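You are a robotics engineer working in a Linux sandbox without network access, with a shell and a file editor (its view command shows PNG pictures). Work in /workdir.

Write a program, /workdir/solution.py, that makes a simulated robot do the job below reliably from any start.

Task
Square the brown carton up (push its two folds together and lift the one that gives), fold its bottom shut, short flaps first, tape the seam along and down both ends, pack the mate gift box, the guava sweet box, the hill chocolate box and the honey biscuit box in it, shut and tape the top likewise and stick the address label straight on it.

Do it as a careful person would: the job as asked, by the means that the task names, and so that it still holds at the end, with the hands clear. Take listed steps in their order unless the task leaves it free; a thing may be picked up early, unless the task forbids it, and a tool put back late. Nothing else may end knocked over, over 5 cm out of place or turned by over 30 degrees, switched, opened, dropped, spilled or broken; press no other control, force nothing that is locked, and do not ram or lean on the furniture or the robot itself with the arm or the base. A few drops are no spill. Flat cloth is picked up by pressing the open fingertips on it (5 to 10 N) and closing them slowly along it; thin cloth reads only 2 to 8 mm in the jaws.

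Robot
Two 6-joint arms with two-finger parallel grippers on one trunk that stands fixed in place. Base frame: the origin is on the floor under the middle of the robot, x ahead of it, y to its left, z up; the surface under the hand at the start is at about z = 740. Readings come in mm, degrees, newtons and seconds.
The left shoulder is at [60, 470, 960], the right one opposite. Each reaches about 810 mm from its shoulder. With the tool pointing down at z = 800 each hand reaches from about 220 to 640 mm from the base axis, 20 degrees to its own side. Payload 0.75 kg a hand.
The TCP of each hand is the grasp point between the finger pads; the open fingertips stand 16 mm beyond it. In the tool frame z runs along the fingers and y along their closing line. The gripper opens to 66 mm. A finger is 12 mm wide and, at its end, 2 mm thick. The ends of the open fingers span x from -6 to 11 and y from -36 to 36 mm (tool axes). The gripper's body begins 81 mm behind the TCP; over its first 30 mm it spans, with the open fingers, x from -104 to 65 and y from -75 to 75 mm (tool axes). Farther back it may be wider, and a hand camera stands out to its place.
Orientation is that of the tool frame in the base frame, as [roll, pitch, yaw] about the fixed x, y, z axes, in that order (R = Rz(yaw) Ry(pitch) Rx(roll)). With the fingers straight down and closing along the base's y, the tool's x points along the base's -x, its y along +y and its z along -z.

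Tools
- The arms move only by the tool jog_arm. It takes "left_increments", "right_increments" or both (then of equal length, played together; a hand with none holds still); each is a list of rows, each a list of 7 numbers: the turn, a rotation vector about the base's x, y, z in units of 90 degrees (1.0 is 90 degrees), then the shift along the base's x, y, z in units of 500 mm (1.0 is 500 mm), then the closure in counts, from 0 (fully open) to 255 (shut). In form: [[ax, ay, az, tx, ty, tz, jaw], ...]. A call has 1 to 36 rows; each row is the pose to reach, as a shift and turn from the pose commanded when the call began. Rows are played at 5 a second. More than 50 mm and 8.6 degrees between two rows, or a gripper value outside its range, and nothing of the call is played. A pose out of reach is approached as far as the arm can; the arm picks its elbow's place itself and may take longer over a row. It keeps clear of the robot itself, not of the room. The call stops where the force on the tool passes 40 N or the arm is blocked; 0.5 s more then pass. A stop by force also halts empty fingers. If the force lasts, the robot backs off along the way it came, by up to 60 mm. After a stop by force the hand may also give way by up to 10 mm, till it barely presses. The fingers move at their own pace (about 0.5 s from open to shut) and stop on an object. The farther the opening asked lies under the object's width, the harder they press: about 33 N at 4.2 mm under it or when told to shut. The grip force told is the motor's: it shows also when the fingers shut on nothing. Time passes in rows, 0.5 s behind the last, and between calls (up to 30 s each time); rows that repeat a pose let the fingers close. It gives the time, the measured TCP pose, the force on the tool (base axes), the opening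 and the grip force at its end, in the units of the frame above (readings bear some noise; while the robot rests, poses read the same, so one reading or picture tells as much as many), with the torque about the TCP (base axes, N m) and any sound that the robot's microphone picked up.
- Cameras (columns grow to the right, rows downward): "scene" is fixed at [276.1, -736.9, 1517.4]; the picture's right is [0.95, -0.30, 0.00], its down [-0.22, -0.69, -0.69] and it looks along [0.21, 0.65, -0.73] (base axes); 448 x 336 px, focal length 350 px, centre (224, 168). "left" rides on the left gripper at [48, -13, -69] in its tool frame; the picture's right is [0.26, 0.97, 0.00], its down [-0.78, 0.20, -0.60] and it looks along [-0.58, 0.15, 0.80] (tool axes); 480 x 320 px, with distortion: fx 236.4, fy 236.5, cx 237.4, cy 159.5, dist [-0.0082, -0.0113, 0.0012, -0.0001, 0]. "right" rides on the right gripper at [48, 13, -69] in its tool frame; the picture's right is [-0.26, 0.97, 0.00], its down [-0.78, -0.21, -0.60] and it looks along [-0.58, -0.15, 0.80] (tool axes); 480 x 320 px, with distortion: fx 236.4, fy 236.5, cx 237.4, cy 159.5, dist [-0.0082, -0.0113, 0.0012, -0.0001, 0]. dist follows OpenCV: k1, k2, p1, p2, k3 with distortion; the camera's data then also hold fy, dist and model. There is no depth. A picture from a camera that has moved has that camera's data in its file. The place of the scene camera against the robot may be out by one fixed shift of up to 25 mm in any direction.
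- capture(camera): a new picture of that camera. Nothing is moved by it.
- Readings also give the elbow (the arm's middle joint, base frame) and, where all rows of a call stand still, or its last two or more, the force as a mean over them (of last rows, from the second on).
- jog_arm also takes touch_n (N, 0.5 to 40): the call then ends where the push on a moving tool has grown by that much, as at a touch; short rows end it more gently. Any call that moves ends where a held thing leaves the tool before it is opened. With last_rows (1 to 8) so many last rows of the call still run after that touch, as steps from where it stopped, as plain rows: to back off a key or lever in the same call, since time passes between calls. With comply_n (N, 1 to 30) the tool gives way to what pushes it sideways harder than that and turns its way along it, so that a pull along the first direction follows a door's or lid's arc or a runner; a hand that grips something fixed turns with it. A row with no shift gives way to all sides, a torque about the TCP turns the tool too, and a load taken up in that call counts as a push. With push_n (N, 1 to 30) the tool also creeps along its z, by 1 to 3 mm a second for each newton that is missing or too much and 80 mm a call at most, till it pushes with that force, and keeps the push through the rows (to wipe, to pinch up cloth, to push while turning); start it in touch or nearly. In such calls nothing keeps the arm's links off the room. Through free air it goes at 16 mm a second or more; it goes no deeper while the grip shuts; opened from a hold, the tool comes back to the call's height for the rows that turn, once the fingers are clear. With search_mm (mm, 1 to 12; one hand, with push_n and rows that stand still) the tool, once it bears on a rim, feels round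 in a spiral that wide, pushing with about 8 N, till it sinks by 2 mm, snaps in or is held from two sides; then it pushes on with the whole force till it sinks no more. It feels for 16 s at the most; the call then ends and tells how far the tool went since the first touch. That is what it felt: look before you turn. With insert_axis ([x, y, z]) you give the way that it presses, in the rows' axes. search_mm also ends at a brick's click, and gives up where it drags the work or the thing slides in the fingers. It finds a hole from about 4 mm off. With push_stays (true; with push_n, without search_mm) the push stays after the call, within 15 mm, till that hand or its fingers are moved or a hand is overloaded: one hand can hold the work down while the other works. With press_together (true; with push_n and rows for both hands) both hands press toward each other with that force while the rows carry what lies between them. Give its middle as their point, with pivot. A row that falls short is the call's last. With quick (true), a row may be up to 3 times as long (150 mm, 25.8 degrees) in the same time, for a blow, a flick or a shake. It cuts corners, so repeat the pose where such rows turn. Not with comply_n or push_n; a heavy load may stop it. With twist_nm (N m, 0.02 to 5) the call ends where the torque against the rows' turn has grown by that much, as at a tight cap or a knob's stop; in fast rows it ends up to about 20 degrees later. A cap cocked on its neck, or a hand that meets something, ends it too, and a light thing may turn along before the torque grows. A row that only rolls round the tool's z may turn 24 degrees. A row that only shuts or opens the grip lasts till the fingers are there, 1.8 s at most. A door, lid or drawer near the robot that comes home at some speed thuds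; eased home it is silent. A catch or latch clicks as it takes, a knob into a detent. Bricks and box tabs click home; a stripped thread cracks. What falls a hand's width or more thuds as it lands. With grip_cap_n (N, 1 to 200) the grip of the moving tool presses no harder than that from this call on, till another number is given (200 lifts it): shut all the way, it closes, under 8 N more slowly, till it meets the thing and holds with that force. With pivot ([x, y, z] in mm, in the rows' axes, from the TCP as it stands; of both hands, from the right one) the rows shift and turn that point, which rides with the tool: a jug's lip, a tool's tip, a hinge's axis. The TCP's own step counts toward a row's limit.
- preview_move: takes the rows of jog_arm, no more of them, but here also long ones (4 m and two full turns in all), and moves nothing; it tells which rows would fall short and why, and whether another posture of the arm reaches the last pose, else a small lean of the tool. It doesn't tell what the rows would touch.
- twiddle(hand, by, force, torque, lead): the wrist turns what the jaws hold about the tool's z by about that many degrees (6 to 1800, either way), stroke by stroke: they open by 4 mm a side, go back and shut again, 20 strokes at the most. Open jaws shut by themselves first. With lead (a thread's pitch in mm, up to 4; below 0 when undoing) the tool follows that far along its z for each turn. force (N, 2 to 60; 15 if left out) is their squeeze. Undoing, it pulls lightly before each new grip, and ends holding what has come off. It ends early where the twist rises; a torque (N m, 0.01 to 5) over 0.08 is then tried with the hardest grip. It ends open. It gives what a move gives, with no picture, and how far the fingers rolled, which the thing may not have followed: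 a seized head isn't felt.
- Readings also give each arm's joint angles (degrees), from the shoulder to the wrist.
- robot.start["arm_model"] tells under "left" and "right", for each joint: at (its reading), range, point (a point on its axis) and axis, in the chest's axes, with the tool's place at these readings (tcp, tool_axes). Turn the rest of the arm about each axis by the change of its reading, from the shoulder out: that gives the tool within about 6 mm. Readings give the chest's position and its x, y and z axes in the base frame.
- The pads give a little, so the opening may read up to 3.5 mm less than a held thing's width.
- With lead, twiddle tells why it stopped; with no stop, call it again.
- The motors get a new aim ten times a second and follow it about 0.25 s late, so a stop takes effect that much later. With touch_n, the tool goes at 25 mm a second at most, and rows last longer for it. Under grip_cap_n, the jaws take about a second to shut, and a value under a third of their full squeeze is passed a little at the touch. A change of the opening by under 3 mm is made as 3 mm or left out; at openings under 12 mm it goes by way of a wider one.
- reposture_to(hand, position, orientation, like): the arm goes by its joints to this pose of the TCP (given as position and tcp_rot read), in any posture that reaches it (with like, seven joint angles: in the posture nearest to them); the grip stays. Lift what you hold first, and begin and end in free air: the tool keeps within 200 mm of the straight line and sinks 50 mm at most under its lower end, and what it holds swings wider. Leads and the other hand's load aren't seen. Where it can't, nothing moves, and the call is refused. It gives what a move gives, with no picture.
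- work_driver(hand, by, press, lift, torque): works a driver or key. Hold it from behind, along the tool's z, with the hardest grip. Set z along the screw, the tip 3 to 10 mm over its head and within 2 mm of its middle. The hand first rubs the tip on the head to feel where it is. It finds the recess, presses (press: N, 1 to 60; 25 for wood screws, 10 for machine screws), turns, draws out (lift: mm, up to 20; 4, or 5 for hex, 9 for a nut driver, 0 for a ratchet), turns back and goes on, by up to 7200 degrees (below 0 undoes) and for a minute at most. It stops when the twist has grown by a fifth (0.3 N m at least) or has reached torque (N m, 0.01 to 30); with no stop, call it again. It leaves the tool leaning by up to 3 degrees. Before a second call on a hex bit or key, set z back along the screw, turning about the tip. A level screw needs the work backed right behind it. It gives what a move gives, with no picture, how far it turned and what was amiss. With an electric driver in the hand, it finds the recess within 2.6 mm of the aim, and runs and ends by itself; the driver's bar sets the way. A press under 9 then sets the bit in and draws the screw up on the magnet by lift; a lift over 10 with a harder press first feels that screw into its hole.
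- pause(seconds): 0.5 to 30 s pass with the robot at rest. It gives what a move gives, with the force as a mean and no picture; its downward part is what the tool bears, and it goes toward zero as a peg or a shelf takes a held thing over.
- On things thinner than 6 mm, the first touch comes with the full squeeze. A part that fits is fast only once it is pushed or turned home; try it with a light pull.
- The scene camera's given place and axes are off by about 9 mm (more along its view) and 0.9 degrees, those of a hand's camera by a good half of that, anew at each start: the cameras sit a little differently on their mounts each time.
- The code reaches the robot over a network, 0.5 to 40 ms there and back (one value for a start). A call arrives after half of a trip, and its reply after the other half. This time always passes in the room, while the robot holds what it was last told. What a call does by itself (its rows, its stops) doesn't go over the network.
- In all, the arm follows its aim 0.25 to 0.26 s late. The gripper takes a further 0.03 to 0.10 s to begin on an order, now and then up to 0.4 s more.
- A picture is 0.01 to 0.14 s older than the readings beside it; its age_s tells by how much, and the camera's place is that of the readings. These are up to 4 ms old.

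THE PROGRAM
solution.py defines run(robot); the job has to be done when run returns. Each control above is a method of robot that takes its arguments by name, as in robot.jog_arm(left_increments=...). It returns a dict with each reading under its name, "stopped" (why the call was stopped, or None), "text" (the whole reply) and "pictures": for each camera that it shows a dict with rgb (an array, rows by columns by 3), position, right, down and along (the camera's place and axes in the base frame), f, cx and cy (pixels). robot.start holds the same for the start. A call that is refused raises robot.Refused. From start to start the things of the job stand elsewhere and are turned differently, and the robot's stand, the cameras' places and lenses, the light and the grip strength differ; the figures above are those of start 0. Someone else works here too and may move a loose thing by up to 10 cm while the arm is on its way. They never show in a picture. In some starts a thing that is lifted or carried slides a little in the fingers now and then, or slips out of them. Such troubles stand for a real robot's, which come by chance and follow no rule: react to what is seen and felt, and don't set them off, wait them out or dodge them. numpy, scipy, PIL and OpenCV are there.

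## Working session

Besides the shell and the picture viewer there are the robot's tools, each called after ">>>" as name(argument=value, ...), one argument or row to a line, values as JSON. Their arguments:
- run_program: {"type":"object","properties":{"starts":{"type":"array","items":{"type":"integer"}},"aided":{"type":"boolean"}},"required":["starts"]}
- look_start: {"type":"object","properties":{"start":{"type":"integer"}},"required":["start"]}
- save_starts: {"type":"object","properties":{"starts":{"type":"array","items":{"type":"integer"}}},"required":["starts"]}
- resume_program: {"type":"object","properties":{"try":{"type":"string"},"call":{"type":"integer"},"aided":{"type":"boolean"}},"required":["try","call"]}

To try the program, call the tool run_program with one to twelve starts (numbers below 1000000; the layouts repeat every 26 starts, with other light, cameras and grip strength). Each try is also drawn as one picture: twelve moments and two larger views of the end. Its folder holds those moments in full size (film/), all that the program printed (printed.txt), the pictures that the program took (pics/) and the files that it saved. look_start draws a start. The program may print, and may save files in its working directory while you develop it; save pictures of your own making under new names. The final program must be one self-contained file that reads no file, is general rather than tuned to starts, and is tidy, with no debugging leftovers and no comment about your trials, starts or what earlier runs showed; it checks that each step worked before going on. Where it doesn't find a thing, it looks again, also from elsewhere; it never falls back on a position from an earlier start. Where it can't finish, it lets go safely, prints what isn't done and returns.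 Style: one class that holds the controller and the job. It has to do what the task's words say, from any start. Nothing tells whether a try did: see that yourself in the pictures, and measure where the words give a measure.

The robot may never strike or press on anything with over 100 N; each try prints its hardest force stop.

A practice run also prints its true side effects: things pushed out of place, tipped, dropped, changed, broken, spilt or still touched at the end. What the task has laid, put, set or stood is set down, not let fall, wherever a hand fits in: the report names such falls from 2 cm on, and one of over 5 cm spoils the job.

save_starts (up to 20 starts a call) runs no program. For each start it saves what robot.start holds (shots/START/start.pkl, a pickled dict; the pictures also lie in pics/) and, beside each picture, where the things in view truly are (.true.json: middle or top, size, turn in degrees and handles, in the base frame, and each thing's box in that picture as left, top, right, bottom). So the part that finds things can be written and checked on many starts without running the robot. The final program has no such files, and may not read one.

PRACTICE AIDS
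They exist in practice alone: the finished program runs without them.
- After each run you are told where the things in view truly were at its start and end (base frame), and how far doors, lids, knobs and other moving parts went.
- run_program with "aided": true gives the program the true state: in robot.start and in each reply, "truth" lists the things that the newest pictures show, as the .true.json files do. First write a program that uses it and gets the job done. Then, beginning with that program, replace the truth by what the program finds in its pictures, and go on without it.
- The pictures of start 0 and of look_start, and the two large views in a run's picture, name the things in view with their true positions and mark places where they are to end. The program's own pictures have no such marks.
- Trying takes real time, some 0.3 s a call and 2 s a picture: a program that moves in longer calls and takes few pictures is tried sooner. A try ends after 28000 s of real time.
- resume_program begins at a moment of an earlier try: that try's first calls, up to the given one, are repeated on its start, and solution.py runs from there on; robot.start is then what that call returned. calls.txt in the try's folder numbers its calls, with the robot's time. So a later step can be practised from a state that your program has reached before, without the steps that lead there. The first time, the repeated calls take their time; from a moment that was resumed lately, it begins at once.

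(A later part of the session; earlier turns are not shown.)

```bash
cd /workdir; wc -l src/*.py; cat src/a_head.py src/b_move.py
```

```text
  287 src/a_head.py
  239 src/b_move.py
  160 src/c_see.py
  265 src/d_start.py
  208 src/e_open.py
   96 src/f_flaps.py
  136 src/g_tape.py
   84 src/h_pack.py
   70 src/i_label.py
   38 src/z_tail.py
 1583 total
"""Makes up, packs, tapes and labels a carton with two arms.

Lengths are in mm and angles in degrees. A pose is (TCP position, tool axes, opening).
The carton's own axes are `along` its seam, toward the robot, and `across` it, toward the left.
"""
import contextlib
import itertools
import re
from types import SimpleNamespace

import cv2
import numpy as np
from scipy.spatial.transform import Rotation

X, Y, Z = np.eye(3)
HANDS = LEFT, RIGHT = 'left', 'right'
SIDE = {LEFT: -1, RIGHT: 1}

# The robot.
SHOULDER = {LEFT: np.array([60.0, 470, 960]), RIGHT: np.array([60.0, -470, 960])}
UPPER_ARM, ELBOW_CRANK, FOREARM, WRIST, REACH = 305.9, 11.31, 300.0, 199.7, 590.0
JOINT_LOW = np.array([-175, -104, 33, -175, -105, -175])
JOINT_HIGH = np.array([175, 70, 178, 175, 126, 175])
OPEN, FINGERTIP = 66.0, 16.0
STICTION = np.array([.2, .15, .4, .12, .12, .2])
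GIVE = np.array([.7, .43, .27, .7, .4, 2.4])  # degrees per N m
# Spread of an arm's faults: joint zeros, place of the arm, place and turn of its camera.
FAULT_SPREAD = np.array([1, .4, .4, 3, 1.5, 3, 3, 3, 3, 3.5, 3.5, 3.5, .5, .5, .5])
EDGE_NOISE, CELL = 2.0, 4

# The things.
TABLE, TABLE_EDGE = 740.0, 225.0
HALF_LENGTH, HALF_WIDTH, WALL, FLAP = 122.0, 87.0, 101.0, 86.0
BOXES = {'mate gift box': ('green', (105, 55, 40)), 'guava sweet box': ('red', (90, 54, 34)),
         'hill chocolate box': ('purple', (100, 48, 26)), 'honey biscuit box': ('yellow', (85, 55, 40))}
LABEL, LABEL_HEIGHT = (114, 76), 75
HANDLE, HUB, ROLLER = np.array([-52, -17, 0.0]), np.array([37, 10.5, 0]), np.array([141.5, -50.5, 0])
# Where the TCP holds the gun, and the tool's axes in the gun's once it has sagged in the jaws.
GUN_GRIP, GUN_SAG = np.array([-56, -17, -2.0]), Rotation.from_euler('xy', (180, -51), degrees=True).as_matrix()
GUN_HULL = np.array([(x, y, z) for x, y in ((153, -58), (60, -48), (-153, -28), (-153, -6), (-5, 45), (37, 63), (80, 45)) for z in (-29, 29)])
# Where both arms reach the carton well, as (x, y, yaw of `across`).
BOTTOM_SPOT, TURN_SPOT, PACK_SPOT, TOP_SPOT = (372, -90, 67), (312, -85, 85), (360, -25, 85), (392, -90, 67)
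# For each box: its place along the seam, the tool's lean toward the robot, and where along the box it is held.
STACKS = {'mate gift box': (-52, 30, 0), 'hill chocolate box': (-52, 30, 0),
          'guava sweet box': (60, -3, -18), 'honey biscuit box': (60, -3, -18)}
# Colours as log(red / green) and log(blue / green), less those of the table.
TINTS = [('table', 0, 0), ('table', .07, -.09), ('table', -.05, .07), ('grey', .17, .22), ('grey', .1, .36),
         ('green', -.27, -.2), ('red', 1.1, .27), ('red', .75, .27), ('purple', .48, .68),
         ('yellow', .3, -.5), ('yellow', .5, -.7), ('card', .38, -.06), ('card', .53, -.2),
         ('orange', .8, -.15), ('orange', .8, -.55)]


def vec(*parts):
    return np.array(parts, float)


def norm(v):
    return float(np.linalg.norm(v))


def unit(v):
    return v / (norm(v) + 1e-12)


def wrap(angle, period=360):
    return (angle + period / 2) % period - period / 2


def sin(angle):
    return np.sin(np.radians(angle))


def cos(angle):
    return np.cos(np.radians(angle))


def heading(yaw):
    return vec(cos(yaw), sin(yaw), 0)


def yaw_of(v):
    return np.degrees(np.arctan2(v[1], v[0]))


def turn(rotation_vector):
    return cv2.Rodrigues(np.radians(rotation_vector))[0]


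def turn_of(matrix):
    return Rotation.from_matrix(matrix).as_rotvec(degrees=True)


def axes(z, x):
    """Tool axes with the fingers along z and the camera's side toward x."""
    z = unit(z)
    y = unit(np.cross(z, x))
    return np.column_stack([np.cross(y, z), y, z])


def leaning(camera_side, *leans):
    """Axes of a tool that points down and leans by each (direction, angle)."""
    return axes(-Z - sum(way * sin(angle) / cos(angle) for way, angle in leans), camera_side)


def tips_at(point, tool, opening, side=0):
    """The pose with the fingertips' middle (or, by `side`, one fingertip) at a point."""
    return point - tool @ vec(0, side * opening / 2, FINGERTIP), tool, opening


def shifted(pose, shift=0, opening=None):
    return pose[0] + shift, pose[1], pose[2] if opening is None else opening


def backed(pose, distance, opening=None):
    return shifted(pose, -distance * pose[1][:, 2], opening)


def raised(pose):
    return shifted(backed(pose, 25), 35 * Z)


def between(a, b, share):
    return a[0] + (b[0] - a[0]) * share, turn(turn_of(b[1] @ a[1].T) * share) @ a[1], b[2]


def steps(a, b, step, swing):
    return max(norm(b[0] - a[0]) / step, norm(turn_of(b[1] @ a[1].T)) / swing)


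def watching(hand, eye, target, roll=0, opening=OPEN):
    """The pose from which a hand's camera sees a target just clear of the fingertips."""
    tool = axes(target - eye, (SHOULDER[hand] - eye) * (1, 1, 0) - 400 * Z) @ turn(Z * roll) @ turn(Y * 22)
    return eye - tool @ vec(48, 13 * SIDE[hand], -69), tool, opening


def forward(hand, q):
    """TCP, tool axes and elbow at these joint angles."""
    side = SIDE[hand]
    upper = turn(Z * side * q[0]) @ turn(Y * (q[1] + ELBOW_CRANK))
    lower = upper @ turn(Y * (q[2] - ELBOW_CRANK))
    tool = lower @ turn(Z * side * q[3]) @ turn(Y * q[4]) @ turn(Z * side * q[5])
    elbow = SHOULDER[hand] + upper[:, 2] * UPPER_ARM
    return elbow + lower[:, 2] * FOREARM + tool[:, 2] * WRIST, tool, elbow


def inverse(hand, pose, flipped=False):
    """Joint angles for a pose; the arm is stretched toward one that is out of reach."""
    side = SIDE[hand]
    wrist = pose[0] - pose[1][:, 2] * WRIST - SHOULDER[hand]
    bend = np.degrees(np.arccos(np.clip((wrist @ wrist - UPPER_ARM ** 2 - FOREARM ** 2)
                                        / (2 * UPPER_ARM * FOREARM), -1, 1)))
    lean = yaw_of((wrist[2], norm(wrist[:2]))) - yaw_of((UPPER_ARM + FOREARM * cos(bend), FOREARM * sin(bend)))
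    m = (turn(Z * yaw_of(wrist)) @ turn(Y * (lean + bend))).T @ pose[1]
    roll, pitch, spin = yaw_of(m[:, 2]), np.degrees(np.arccos(np.clip(m[2, 2], -1, 1))), yaw_of((-m[2, 0], m[2, 1]))
    if flipped:
        roll, pitch, spin = wrap(roll + 180), -pitch, wrap(spin + 180)
    return vec(side * yaw_of(wrist), lean - ELBOW_CRANK, bend + ELBOW_CRANK, side * roll, pitch, side * spin)


def nudged(hand, pose, q, change):
    """A pose after a small change of its joint angles `q`."""
    (a, a_tool, _), (b, b_tool, _) = forward(hand, q), forward(hand, q + change)
    return pose[0] + b - a, b_tool @ a_tool.T @ pose[1], pose[2]


def sag(q):
    """How far the joints give under the arm's own weight."""
    return vec(0, sin(q[1] + ELBOW_CRANK) + .43 * sin(q[1] + q[2]), .62 * sin(q[1] + q[2]), 0, 0, 0)


def pressing(hand, pose, force):
    """The pose to aim at so that the soft joints put a force on the fingertips at a pose."""
    q = inverse(hand, pose)
    tips = np.array([backed(nudged(hand, pose, q, d), -FINGERTIP)[0] for d in np.eye(6)]) - backed(pose, -FINGERTIP)[0]
    return nudged(hand, pose, q, GIVE * np.degrees(tips @ force) / 1000)


def leeway(hand, pose, flipped=False):
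    """Degrees between a pose and the nearest joint limit; below zero it is out of reach."""
    q = inverse(hand, pose, flipped)
    spare = REACH - norm(pose[0] - pose[1][:, 2] * WRIST - SHOULDER[hand])
    return min((q - JOINT_LOW).min(), (JOINT_HIGH - q).min(), spare / 2)


def hull(opening):
    """Points on the outside of the gripper, in tool axes."""
    points = [(x * (6 + .4 * min(d, 57)), y * (opening / 2 + 2 + .5 * min(d, 57)), d)
              for d in (0, 15, 30, 52, 75) for x in (-1, 1) for y in (-1, 1)]
    points += itertools.product((-22, 22), (-75, -38, 0, 38, 75), (92, 121))
    points += itertools.product((-122, -85, -50), (-25, 25), (109, 156))
    points += itertools.product((42, 65), (-22, 22), (83, 110))
    points += itertools.product((-30, 30), (-30, 30), (160, 200, 240))
    return np.array(points) * (1, 1, -1) + Z * FINGERTIP


def block(foot, yaw, size):
    """An upright block as (middle, axes, half size)."""
    return vec(*foot) + Z * size[2] / 2, turn(Z * yaw), vec(*size) / 2


def clearance(points, blocks):
    """Least distance from points to blocks, negative inside."""
    return min((np.abs((points - middle) @ frame) - half).max(1).min() for middle, frame, half in blocks)


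def quad(corner, a, b):
    return np.array([corner, corner + a, corner + a + b, corner + b])


def plate(middle, a, b):
    return quad(middle - a / 2 - b / 2, a, b)


def faces(middle, frame, half):
    """The top and the sides of a block."""
    a, b, c = (frame * half).T
    return np.array([plate(middle + c, 2 * a, 2 * b)] + [plate(middle + s * u, 2 * v, 2 * c)
                                                         for u, v in ((a, b), (b, a)) for s in (-1, 1)])


def flat_shape(x, y, yaw, gape=0):
    """The flat carton, by the middle of its left fold, the way to the right one, and how far its sheets gape."""
    fold, u, w = vec(x, y, TABLE), heading(yaw), heading(yaw + 90)
    sheets = (2, 170, 267, 10.5, 0, 1), (170, 410, 275, 13, 1, 0), (2, 240, 274, 3, 0, 0), (240, 410, 267, 6, 0, 1)
    return np.array([quad(fold + u * a + Z * (z + up * gape) - w * width / 2, u * (b - a) + Z * rise * gape, w * width)
                     for a, b, width, z, up, rise in sheets])


def tube_shape(x, y, yaw, angle):
    """The opened carton on its side, given like the flat one, with the angle at its right foot."""
    u, w = heading(yaw), heading(yaw + 90)
    foot, floor, wall = vec(x, y, TABLE + 2), u * 2 * HALF_LENGTH, (u * cos(angle) + Z * sin(angle)) * 2 * HALF_WIDTH
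    return np.array([plate(foot + floor / 2 + k * (wall + 2 * Z), floor, w * 275) for k in (0, 1)]
                    + [plate(foot + wall / 2 + k * floor + (4 * k - 2) * u, wall, w * 267) for k in (0, 1)])


def carton_shape(rim, x, y, yaw, shear, near, far, back, front):
    """The standing carton, with its flaps folded in by the four angles."""
    a, b, quads = heading(yaw + 90) * (HALF_LENGTH + 1.5), heading(yaw + shear) * (HALF_WIDTH + 1.5), []
    quads.append(plate(vec(x, y, TABLE), 2 * a, 2 * b))
    for out, side, top, angle in (a, b, rim - 4, near), (-a, b, rim - 4, far), (b, a, rim, back), (-b, a, rim, front):
        inward = unit(np.cross(np.cross(out, side), side))
        quads.append(quad(vec(x, y, TABLE) + out - side, 2 * side, Z * (top - TABLE)))
        width = side - 3 * unit(side)
        quads.append(quad(vec(x, y, top) + out - width, 2 * width, FLAP * (Z * cos(angle) + inward * sin(angle))))
    return np.array(quads)


def gun_shape(origin, frame):
    """The red parts of the tape gun: its handle and the hub of the roll."""
    rim = [HUB + 36 * heading(a) + 27 * Z for a in range(0, 360, 20)]
    hub = [[HUB + 27 * Z, rim[k - 2], rim[k - 1], rim[k]] for k in range(0, 18, 2)]
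    return np.vstack([faces(vec(-93, -17, 0), np.eye(3), vec(60, 11, 15)), hub]) @ frame.T + origin


def label_shape(x, y, z, yaw, droop):
    """The label by the middle of its held end; the farther from there, the more steeply it hangs."""
    pieces = [LABEL[0] / 4 * (heading(yaw) * cos(droop * share) - Z * sin(droop * share)) for share in (0, .6, .9, 1)]
    return np.array([plate(vec(x, y, z) + end - piece / 2, piece, LABEL[1] * heading(yaw + 90))
                     for piece, end in zip(pieces, np.cumsum(pieces, 0))])


def outline(quads, shape):
    """Points on the outline of quads in a picture, as (face, edge, share of it, outward normal)."""
    sides = np.roll(quads, -1, 1) - quads
    length = np.linalg.norm(sides, axis=2)
    counts = np.clip(length // 5, 1, 60).astype(int).ravel()
    face, edge = np.divmod(np.repeat(np.arange(len(counts)), counts), 4)
    share = np.concatenate([(np.arange(n) + .5) / n for n in counts])
    point = quads[face, edge] + share[:, None] * sides[face, edge]
    normal = sides[face, edge][:, ::-1] * (1, -1) / (length[face, edge, None] + 1e-9)

    def covered(p):
        offset = p[:, None, None] - quads
        cross = sides[..., 0] * offset[..., 1] - sides[..., 1] * offset[..., 0]
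        return ((cross > 0).all(2) | (cross < 0).all(2)).any(1)

    ahead, behind = covered(point + .4 * normal), covered(point - .4 * normal)
    keep = (ahead != behind) & (point > 5).all(1) & (point < vec(shape[1], shape[0]) - 6).all(1)
    return face[keep], edge[keep], share[keep], (normal * np.where(ahead, -1, 1)[:, None])[keep]


def sample(image, pixels):
    pixels = pixels.astype(np.float32)
    return cv2.remap(image, pixels[..., 0], pixels[..., 1], cv2.INTER_LINEAR)


class CartonJob:
    """The controller and the job. A step that cannot be done raises RuntimeError."""

    def __init__(self, robot):
        self.robot, self.now = robot, robot.start
        self.fault = {h: np.zeros(15) for h in HANDS}
        self.goal, self.lead, self.aim, self.command, self.drift = {}, {}, {}, {}, {}
        for hand in HANDS:
            self.take_up(hand, self.unsagged(hand))
        self.load = {h: np.zeros((0, 3)) for h in HANDS}
        self.table_tint = {h: vec(-.18, -.22) for h in HANDS}
        self.cells = np.stack(np.broadcast_arrays(*np.mgrid[140:800:CELL, -820:520:CELL], TABLE), -1)
        self.obstacles = {'table': block((400, 0, TABLE - 100), 0, (2000, 3000, 100)),
                          'stand': block((0, 0, 0), 0, (380, 1300, 833))}
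        self.floor = self.tabletop = self.keep_free = self.flat = self.tube = self.carton = self.gun = self.gun_home = self.label = None
        self.boxes, self.packed, self.heard, self.unsure, self.owed = {}, [], '', set(), {}

    # Moving

    def joints(self, hand):
        return np.delete(self.now[hand + '_joint angles'], 2)

    def read(self, hand):
        """The pose that the motors tell."""
        tool = Rotation.from_euler('xyz', self.now[hand + '_tcp_rot'], degrees=True).as_matrix()
        return vec(*self.now[hand + '_position']), tool, self.now[hand + '_grip_width']

    def unsagged(self, hand):
        """The command that would hold the hand where it is."""
        return nudged(hand, self.read(hand), self.joints(hand), -sag(self.joints(hand)))

    def flipped(self, hand):
        return self.joints(hand)[4] < 0

    def corrected(self, hand, pose, sign, flipped=None):
        """Turns a motor pose into the true one (sign 1), or a true one into the motors' (sign -1)."""
        fault = sign * self.fault[hand]
        q = inverse(hand, pose, self.flipped(hand) if flipped is None else flipped)
        return shifted(nudged(hand, pose, q, fault[:6]), fault[6:9])

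    def pose(self, hand):
        return self.corrected(hand, self.read(hand), 1)

    def tips(self, hand, side=0):
        position, tool, opening = self.pose(hand)
        return position + tool @ vec(0, side * opening / 2, FINGERTIP)

    def lag(self, hand):
        return self.goal[hand][0] - self.pose(hand)[0]

    def force(self, hand):
        return vec(*self.now.get(hand + '_mean force', self.now[hand + '_force']))

    def holds(self, hand, width, play=5):
        return abs(self.read(hand)[2] + 1 - width) < play

    def take_up(self, hand, command):
        """Starts afresh from the pose that the robot holds as its command."""
        q = inverse(hand, command, self.flipped(hand))
        self.command[hand], self.aim[hand] = command, nudged(hand, command, q, sag(q))
        self.goal[hand], self.drift[hand] = self.corrected(hand, self.aim[hand], 1), (q + sag(q), np.zeros(6))
        self.drop_lead(hand)

    def commanded(self, hand, aim):
        """The pose to command so that the joints, which sag and stick, come to a motor pose."""
        q, (last, drift) = inverse(hand, aim, self.flipped(hand)), self.drift[hand]
        drift = np.clip(drift + (q - last) / .15, -1, 1)
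        self.aim[hand], self.drift[hand] = aim, (q, drift)
        return nudged(hand, aim, q, (STICTION + vec(0, sag(q)[1] / 2, 0, 0, 0, 0)) * drift - sag(q))

    def send(self, rows, **options):
        """Plays rows of motor poses. Returns why it stopped: None, 'touch', 'slip' or 'jam'."""
        pace = 3 if 'quick' in options else 1
        queue = [{h: self.commanded(h, r[min(k, len(r) - 1)]) for h, r in rows.items()} for k in range(max(map(len, rows.values())))]
        while queue:
            part, done, queue, self.owed = [self.command], [], [self.owed | row for row in queue], {}
            for k, row in enumerate(queue):
                count = 1 + int(max(steps(part[-1][h], row[h], 49 * pace, 8.4 * pace) for h in row))
                part, done = part + [{h: between(part[-1][h], row[h], (n + 1) / count) for h in row} for n in range(count)], done + [k] * count
            increments = {h + '_increments': [np.r_[turn_of(r[h][1] @ part[0][h][1].T) / 90, (r[h][0] - part[0][h][0]) / 500,
                                                    np.clip(255 * (1 - r[h][2] / OPEN), 0, 255)].tolist()
                                              for r in part[1:37]] for h in queue[0]}
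            self.now = self.robot.jog_arm(**increments, **options)
            self.heard += ' '.join(re.findall('heard:.*', self.now['text']))
            why = self.now['stopped']
            if not why:
                self.command = self.command | part[:37][-1]
                queue = queue[done[36]:] if len(done) > 36 else []
                continue
            number = re.search(r'row (\d+)', why)
            k = int(np.clip(int(number.group(1)) if number else 1, 1, len(done)))
            self.owed = {h: queue[0].get(h, self.command[h]) for h in HANDS if h not in rows}
            self.command = self.command | part[k]
            for hand in HANDS:
                self.command[hand] = shifted(self.unsagged(hand), 0, self.command[hand][2])
                self.unsure.add(hand)
            if 'held thing' in why and not any(len(self.load[h]) for h in HANDS):
                queue = queue[done[k - 1] + 1:] or queue[-1:]
                continue
            for hand in rows:
                self.take_up(hand, self.command[hand])
            return 'touch' if 'as was asked' in why else 'slip' if 'held thing' in why else 'jam'
        return None

    def move(self, ways, step=30, swing=7, hold=0, **options):
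        """Takes the hands in straight lines, and together, through their lists of poses."""
        rows, last = {h: [] for h in ways}, dict(self.aim)
        for poses in zip(*ways.values()):
            aims = {h: self.corrected(h, (p[0] + self.lead[h][0], self.lead[h][1] @ p[1], p[2]), -1)
                    for h, p in zip(ways, poses)}
            count = max(1, int(np.ceil(max(steps(last[h], aims[h], step, swing) for h in ways))))
            for h in ways:
                rows[h] += [between(last[h], aims[h], (k + 1) / count) for k in range(count)]
            last = aims
        self.goal.update({h: way[-1] for h, way in ways.items()})
        return self.send({h: r + r[-1:] * hold for h, r in rows.items()}, **options)

    def go(self, hand, *poses, **options):
        return self.move({hand: poses}, **options)

    def grip(self, hands, opening, **options):
        self.goal.update({h: shifted(self.goal[h], 0, opening) for h in hands})
        return self.send({h: [shifted(self.aim[h], 0, opening)] for h in hands}, **options)

    def correct_lead(self, hand, gain=1.0, limit=45):
        shift, twist = self.lead[hand]
        shift = shift + gain * self.lag(hand)
        miss = turn_of(self.goal[hand][1] @ self.pose(hand)[1].T)
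        self.lead[hand] = unit(shift) * min(norm(shift), limit), turn(miss * (gain == 1)) @ twist

    def settle(self, hands, tolerance=2.5, tries=2):
        """Makes up for the soft joints until the hands stand at their goals."""
        for _ in range(tries):
            if max(norm(self.lag(h)) for h in hands) < tolerance:
                return
            for h in hands:
                self.correct_lead(h)
            self.move({h: [self.goal[h]] for h in hands})

    def follow(self, ways, gain=.6, limit=30):
        """Leads the hands through poses against a load, pose by pose. Returns whether they got through."""
        for poses in zip(*ways.values()):
            stop = self.move({h: [p] for h, p in zip(ways, poses)}, step=12)
            if stop == 'jam' or max(norm(self.force(h)) for h in ways) > limit:
                return False
            for h in ways:
                self.correct_lead(h, gain)
        return True

    def feel_down(self, hands):
        """Lowers the hands in small steps till they no longer follow."""
        for _ in range(8):
            before = {h: self.tips(h)[2] for h in hands}
            self.move({h: [shifted(self.goal[h], -4 * Z)] for h in hands}, hold=1)
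            hands = [h for h in hands if before[h] - self.tips(h)[2] > 1.5]
            if not hands:
                return

    def drop_lead(self, *hands):
        self.lead.update({h: (np.zeros(3), np.eye(3)) for h in hands})

    def body(self, hand, pose):
        """Points on the gripper, its load and the underside of the forearm."""
        forearm = np.linspace(pose[0] - pose[1][:, 2] * WRIST, forward(hand, inverse(hand, pose))[2], 5) - 30 * Z
        return np.vstack([np.vstack([hull(pose[2]), self.load[hand]]) @ pose[1].T + pose[0], forearm])

    def blocks(self, *without):
        return [b for name, b in self.obstacles.items() if name not in without]

    def route(self, hand, start, end, opening, blocks):
        """Joint angles along a free way between two sets of them, lifted as little as needed."""
        def lifted(q, angle):
            up = forward(hand, q - vec(0, angle, 0, 0, 0, 0))
            pose = up[0] + (forward(hand, q)[1] - up[1])[:, 2] * WRIST, forward(hand, q)[1]
            return np.clip(inverse(hand, pose, q[4] < 0), JOINT_LOW, JOINT_HIGH)

        best = None
        for rise, fall in (0, 0), (10, 0), (0, 10), (10, 10), (20, 8), (8, 20), (20, 20), (32, 15), (15, 32), (35, 35):
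            knots = [start] + [lifted(q, a) for q, a in ((start, rise), (end, fall)) if a] + [end]
            way = np.vstack([start] + [np.linspace(a, b, 2 + int(np.abs(b - a).max() / 3))[1:]
                                       for a, b in zip(knots, knots[1:])])
            poses = [(*forward(hand, q)[:2], opening) for q in way]
            gaps = np.array([clearance(self.body(hand, p), blocks) for p in poses])
            gone = np.cumsum([0] + [norm(a[0] - b[0]) for a, b in zip(poses, poses[1:])])
            spare = (gaps - np.minimum(22, np.minimum(gaps[0] + gone / 8, gaps[-1] + (gone[-1] - gone) / 8))).min()
            if best is None or spare > best[0] + 2:
                best = spare, way
            if spare > -4:
                break
        return best[1]

    def travel(self, ways, step=75, swing=16, hold=1):
        """Takes the hands quickly by their joints through lists of poses, round what is in the way."""
        rows = {}
        for hand, way in ways.items():
            blocks, flipped = self.blocks(), self.flipped(hand)
            for other in set(HANDS) - set(ways):
                position, tool, _ = self.pose(other)
                blocks.append((position + tool @ vec(-20, 0, -140), tool, vec(95, 70, 70)))
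            last, poses, q = self.aim[hand], [], inverse(hand, self.aim[hand], flipped)
            for pose in way:
                if leeway(hand, pose, flipped) < -8:
                    raise RuntimeError(f'the {hand} hand does not reach {pose[0].round()}')
                route = self.route(hand, q, inverse(hand, self.corrected(hand, pose, -1), flipped), pose[2], blocks)
                fine = [(*forward(hand, a + (b - a) * k / 3)[:2], pose[2]) for a, b in zip(route, route[1:]) for k in (1, 2, 3)]
                for this, following in zip(fine, fine[1:] + [None]):
                    if following is None or steps(last, following, step, swing) > 1:
                        poses.append(last := this)
                q = route[-1]
            rows[hand] = poses + poses[-1:] * hold
            self.goal[hand] = way[-1]
        self.drop_lead(*ways)
        stop = self.send(rows, quick=True)
        if stop == 'jam':
            raise RuntimeError('an arm was stopped on its way')
        for hand in self.unsure & set(ways) if hold and not stop else ():
            (position, tool, opening), aim, read = self.command[hand], self.aim[hand], self.read(hand)
            self.command[hand] = position + read[0] - aim[0], read[1] @ aim[1].T @ tool, opening
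            self.unsure.remove(hand)
        return stop

    def repose(self, hand, pose, flipped):
        """Goes to a pose in free air, with the wrist bent the other way if need be."""
        if flipped == self.flipped(hand):
            self.travel({hand: [pose]})
            return
        aim = shifted(self.corrected(hand, pose, -1, flipped), 0, self.aim[hand][2])
        self.now = self.robot.reposture_to(
            hand=hand, position=aim[0].tolist(), like=np.insert(inverse(hand, aim, flipped), 2, 0).tolist(),
            orientation=Rotation.from_matrix(aim[1]).as_euler('xyz', degrees=True).tolist())
        if self.now['stopped']:
            raise RuntimeError('an arm was stopped on its way')
        self.take_up(hand, aim)
        self.unsure.discard(hand)
        self.owed.pop(hand, None)

    def resting(self, hand):
        return watching(hand, vec(300, -SIDE[hand] * 330 - 70, 1180), vec(345, -90, 845))
```

```bash
cd /workdir; cat src/g_tape.py; cat devrun.py
```

```text
    # Taping

    def on_handle(self, up, opening):
        """The right hand on the handle of the gun where it lies."""
        frame = turn(Z * self.gun[2])
        return vec(*self.gun[:2], TABLE + 29 + up) + frame @ HANDLE, frame @ turn(Y * -36) @ turn(X * 180), opening

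    def rolling(self, distance, up, tilt, aside=0):
        """The right hand with the gun's roller at a place by the seam, and its handle raised by `tilt`."""
        middle, along, across = self.frame()
        frame = np.column_stack([-along * cos(tilt) - Z * sin(tilt), Z * cos(tilt) - along * sin(tilt), -across])
        roller = middle + distance * along + aside * across + (up + 2) * Z
        return roller + frame @ (GUN_GRIP - ROLLER), frame @ GUN_SAG, 0

    def take_gun(self, near):
        """Looks closely at the gun and lifts it by its handle."""
        for _ in range(6):
            if self.gun is None:
                self.search(RIGHT, 'tape gun', lambda views: self.seek_gun(views, self.cells[..., 1] < near[1] + 280), near)
            before = self.gun
            self.travel({RIGHT: [self.on_handle(140, OPEN)]})
            if not self.seek_gun([self.look(RIGHT)], np.linalg.norm(self.cells[..., :2] - before[:2], axis=2) < 240):
                self.gun = None
            elif norm(self.gun[:2] - before[:2]) < 25 and abs(wrap(self.gun[2] - before[2])) < 12:
                self.go(RIGHT, self.on_handle(42, 56))
                self.settle([RIGHT])
                self.go(RIGHT, self.on_handle(0, 56), step=15)
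                self.settle([RIGHT], tries=1)
                self.grip([RIGHT], 0)
                if self.holds(RIGHT, 23, 3) and not self.go(RIGHT, *(self.on_handle(up, 0) for up in (10, 22, 36, 52, 70, 95, 120, 145, 170))):
                    self.load[RIGHT] = (GUN_HULL - GUN_GRIP) @ GUN_SAG
                    del self.obstacles['gun']
                    return
                self.go(RIGHT, self.on_handle(0, 0), self.on_handle(0, 56), self.on_handle(60, 56), step=15)
        raise RuntimeError('the tape gun is not to be gripped')

    def has_gun(self, stop=None):
        if stop == 'slip' or not self.holds(RIGHT, 23, 4):
            self.load[RIGHT] = np.zeros((0, 3))
        return len(self.load[RIGHT]) > 0

    def bring_gun(self, pose, left):
        """Carries the gun to a pose, and the left hand to another; if it has slipped out, it is picked up again."""
        for _ in range(3):
            if not self.has_gun():
                self.gun, near = None, self.tips(RIGHT)
                self.go(RIGHT, shifted(self.goal[RIGHT], 50 * Z, OPEN))
                self.travel({LEFT: [self.resting(LEFT)]})
                self.take_gun(near)
            if self.has_gun(self.travel({RIGHT: [pose], LEFT: [left]}, step=55, swing=12)):
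                return
        raise RuntimeError('the tape gun keeps slipping out')

    def put_gun(self):
        for _ in range(3):
            self.gun = self.gun_home
            self.bring_gun(self.on_handle(170, 0), self.resting(LEFT))
            self.gun = self.gun_home
            if self.has_gun(self.go(RIGHT, self.on_handle(75, 0))):
                break
        self.go(RIGHT, self.on_handle(0, 0), step=12, hold=1)
        self.load[RIGHT] = np.zeros((0, 3))
        self.grip([RIGHT], 56)
        self.go(RIGHT, self.on_handle(110, 56), step=28)
        self.obstacles['gun'] = block((*self.gun[:2], TABLE), self.gun[2], (307, 125, 58))

    def astride(self, up):
        """The left hand with a fingertip on each long flap."""
        middle, along, _ = self.frame()
        return tips_at(middle + 62 * along + (up + 2) * Z, leaning(-along, (along, 38)), OPEN)

    def beside_seam(self, up):
        """The left hand with both fingertips on the back flap, clear of the tape."""
        middle, along, across = self.frame()
        return tips_at(middle + 20 * along + 70 * across + (up + 2) * Z, leaning(across, (across, 45)), 56)

    def roll(self, *way, step=10, **options):
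        """Takes the gun through places as `rolling` has them; returns the sounds that it made."""
        self.heard = ''
        if self.has_gun():
            self.has_gun(self.go(RIGHT, *(self.rolling(*place) for place in way), step=step, swing=4, **options))
        return self.heard

    def lay_tape(self, press, tab):
        """Rolls tape up the far end, along the seam and down the near end, while the left hand holds the carton.

        Tape only takes where the roller bears on the card, so the roller is aimed `press` into the end walls,
        where it is to run for the length of `tab`. Returns whether the tape was heard to run off all the way."""
        far, low, whole = press - 136, 13 - tab, False
        self.bring_gun(self.rolling(-175, 30, 86, -60), self.astride(75))
        self.go(LEFT, self.astride(40), self.astride(-14), step=15)
        if self.tips(LEFT)[2] > self.carton.rim + 20:
            raise RuntimeError('the long flaps do not go down')
        self.roll((-160, -10, 86), (-158, low, 86), step=30)
        self.roll((far, low, 86, 6), hold=1)
        if self.roll((far, low / 2, 85, 6), (far - 4, 0, 84, 6), step=8).endswith('rip'):
            top = self.roll((-112, 15, 76, 3), (-98, 16, 66), (-70, 8, 58))
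            self.go(LEFT, self.astride(15), shifted(self.astride(40), 40 * self.frame()[2]), self.beside_seam(35), swing=8)
            self.go(LEFT, self.beside_seam(-14), step=14)
            top += self.roll((-30, 7, 54, -3), (40, 6, 48, -3), (114, 6, 36, -3), step=14)
            level = self.lag(RIGHT)[2]
            for edge in range(124, 165, 5):
                top += self.roll((edge, 6, 34, -3), step=7)
                if self.lag(RIGHT)[2] > level + 5:
                    break
            near, low = edge + 4 - press, 24 - tab
            wall = self.roll((edge - 3, 3, 33), (near + 8, 0, 32), (near, -4, 32), (near, low, 32), step=7)
            whole = 'rip' in top and 'snap' not in top and wall.startswith('heard: rip')
            self.roll((near, low, 42), (near + 14, low, 50), (edge + 6, low, 54), step=7)
            self.roll((165, -20, 58), (175, 10, 58), (175, 70, 58), (175, 70, 58, -100), step=25)
        else:
            self.roll((-160, 0, 86), (-175, 30, 86, -60), step=25)
        self.go(LEFT, shifted(self.goal[LEFT], 65 * Z))
        return whole

    def tape_seen(self, views):
        """Whether the seam is orange from end to end: as red as the card beside it, but less blue."""
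        middle, along, across = self.frame()
        points = middle + 2 * Z + np.linspace(-105, 105, 15)[:, None] * along + vec(0, -58, 58)[:, None, None] * across
        orange = False
        for view in views:
            seam, *card = np.log(sample(view.rgb, self.project(view, points)) + 8)
            red, _, blue = (seam - np.median(np.vstack(card), 0)).T
            orange = orange | (red > -.3) & (red - blue > .2)
        return orange.mean() > .7

    def tape(self, tab):
        self.take_gun(vec(450, -520, TABLE))
        self.gun_home = self.gun
        taped = any(self.lay_tape(press, tab) for press in (33, 38, 42))
        self.put_gun()
        views = self.overview()
        self.see_carton(views, (90, 90, 90, 90))
        if not (taped and self.tape_seen(views)):
            raise RuntimeError('the tape does not lie all along the seam')
"""development wrapper: logging, checkpoints, resume"""
import sys,os,time,pickle,glob,traceback,re
sys.path.insert(0,'/workdir')
import numpy as np, cv2
import job
from job import *
np.set_printoptions(precision=1,suppress=True,linewidth=220)
LOG=open('log.txt','w'); REC=open('rec.pkl','wb')
def log(*a): print(*a,file=LOG,flush=True)
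def say(*a): print(*a); log(*a)
class Link:
    more=None
    def __init__(s,robot,n=0): s.r=robot; s.start=robot.start; s.Refused=robot.Refused; s.n=n; s.truth={}; s.wall={}; s.fresh={}; s.note(robot.start)
    def note(s,r):
        s.fresh={t['name']:t for t in r.get('truth') or []}; s.truth.update(s.fresh)
    def __getattr__(s,name):
        def call(**kw):
            t=time.time(); r=getattr(s.r,name)(**kw); s.n+=1; s.wall[name]=s.wall.get(name,0)+time.time()-t; s.note(r); return r
        return call
    def brief(s):
        f=s.fresh; out=[]
        for k in ('brown carton','brown carton back wall'):
            if k in f: out.append('%s %s %s %s'%(k[13:] or 'front',f[k]['centre'],f[k].get('yaw',''),f[k].get('tilt','')))
        out+=['%s %.0f'%(''.join(w[0] for w in n.split()[2:]),t['now']) for n,t in sorted(f.items()) if 'now' in t]
        if s.more: out+=['%s %s %s %s'%(k.split()[0],f[k]['centre'],f[k].get('yaw',''),f[k].get('tilt','')) for k in f if re.search(s.more,k)]
        return ' '.join(out)
def where():
    return '>'.join('%s:%d'%(f.name,f.lineno) for f in traceback.extract_stack() if f.filename.endswith('job.py') and f.name not in('go','move','grip','send','run'))[-60:]
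class Dev(CartonJob):
    watch=()
    def send(self,rows,**o):
        r=super().send(rows,**o); w=where()
        extra=[l for l in self.now['text'].split('\n') if not l.startswith(('left_','right_','chest','time_s','left joints','right joints','stops so far','truth'))]
        log('#%d t%.0f %s rows %d'%(self.robot.n,self.now['time_s'],w,max(map(len,rows.values()))),*['| %s tips %s lag %s F %s w %.1f q %s'%(h[0],self.tips(h),self.lag(h),self.force(h),self.read(h)[2],self.joints(h).round().astype(int)) for h in rows],[e[:150] for e in extra] or '')
        if any(re.search(k,w) for k in self.watch): self.peek()
        elif self.robot.fresh and not w.startswith(('survey','make_room')): log('      T',self.robot.brief(),self.gunlog())
        for h in rows: pickle.dump((h,self.robot.n,self.command[h],self.joints(h),self.now[h+'_force'],self.now[h+'_moment'],r),REC); REC.flush()
        return r
    def peek(self,cam='scene'):
        P=self.robot.capture(camera=cam)['pictures'][cam]; cv2.imwrite('p%03d.png'%self.robot.n,P['rgb'][...,::-1]); log('      P%d'%self.robot.n,self.robot.brief(),self.gunlog())
    def gunlog(self):
        T=self.robot.truth; g=self.robot.fresh.get('red tape gun')
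        if not g or not len(self.load[RIGHT]) or self.gun_home is None or self.carton is None: return ''
        F=self.pose(RIGHT)[1]@GUN_SAG.T; o=self.pose(RIGHT)[0]-F@GUN_GRIP; gy=F[:,1]; gc=vec(*g['centre'])
        for _ in range(4): gx=unit(gc-vec(*g['handles'][0])-17*gy); gy=unit(gy-gx*(gx@gy))
        b=heading(self.carton.place[2]+wrap(T['brown carton']['yaw']+90-self.carton.place[2],180)); a=np.cross(Z,b); c=(vec(*T['brown carton']['centre'])+vec(*T['brown carton back wall']['centre']))/2; c[2]=self.carton.rim+2
        B=np.array([a,b,Z]); tilt=lambda x:yaw_of((-x@a,-x[2]))
        return 'roller %s tilt %.0f skew %s read %s %.0f'%(B@(gc+141.5*gx-50.5*gy-c),tilt(gx),57.3*(B@np.cross(gx,gy))[::2],B@(o+F@ROLLER-c),tilt(F[:,0]))
    def view_of(self,hand,shot,joints,pose):
        pickle.dump(dict(hand=hand,shot=shot,joints=joints,pose=pose,truth=self.robot.fresh,fault=self.fault,tint=dict(self.table_tint)),open('v%03d.pkl'%self.robot.n,'wb'))
        v=super().view_of(hand,shot,joints,pose); v.n=self.robot.n; log('#%d look'%v.n,hand,where(),self.robot.brief()); return v
    def fit(self,views,model,guess,*a,**k):
        r=super().fit(views,model,guess,*a,**k); log('   fit',where(),vec(*guess),'->',r[0],'sd',r[1],'agree %.2f'%r[2])
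        for v in views:
            if not hasattr(v,'im'): v.im=cv2.resize(np.uint8(v.rgb[...,::-1]),None,fx=1.5,fy=1.5)
            if len(views)>2 and (len(guess)<7 and k.get('calibrate') or len(guess)==4): continue
            for c,F in model(r[0]): cv2.polylines(v.im,[np.int32(np.clip(q*1.5+.25,-3000,3000)*8) for q in self.project(v,F)],True,(255,255,0) if r[2]>.6 else (255,0,255),1,cv2.LINE_AA,3)
            cv2.imwrite('f%03d.png'%v.n,v.im)
        return r
def startno(): return int(os.getcwd().split('start')[-1])
def main(robot,src=None,first=0,last=99,watch=(),cls=Dev,extra=None,skip=()):
    """src: run whose checkpoint before step `first` is taken up"""
    link=Link(robot); j=cls(link); j.watch=watch
    if src is not None:
        n,state=pickle.load(open(glob.glob('/workdir/runs/%03d_start%d/ck%02d.pkl'%(src,startno(),first))[0],'rb')); j.__dict__.update(state); link.n=n; j.watch=watch
    t0=time.time(); steps=j.steps()
    def check(k):
        pickle.dump((link.n,{a:b for a,b in j.__dict__.items() if a!='robot'}|{'now':{a:b for a,b in j.now.items() if a not in('pictures','truth')}}),open('ck%02d.pkl'%k,'wb'))
    try:
        for k in range(first,min(last+1,len(steps))):
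            if k in skip: continue
            check(k); link.more={1:'box',2:'box',8:'box',12:'address'}.get(k); say('== step %d %s: call %d, sim %.0f, wall %.0f'%(k,steps[k][0],link.n,j.now['time_s'],time.time()-t0)); steps[k][1]()
        check(k+1); say('== end: call %d, sim %.0f, wall %.0f'%(link.n,j.now['time_s'],time.time()-t0),{a:round(b) for a,b in link.wall.items()})
        if extra: extra(j)
    except Exception as e:
        say('FAILED at call',link.n,traceback.format_exc()[-700:]); j.peek()
    return j
```

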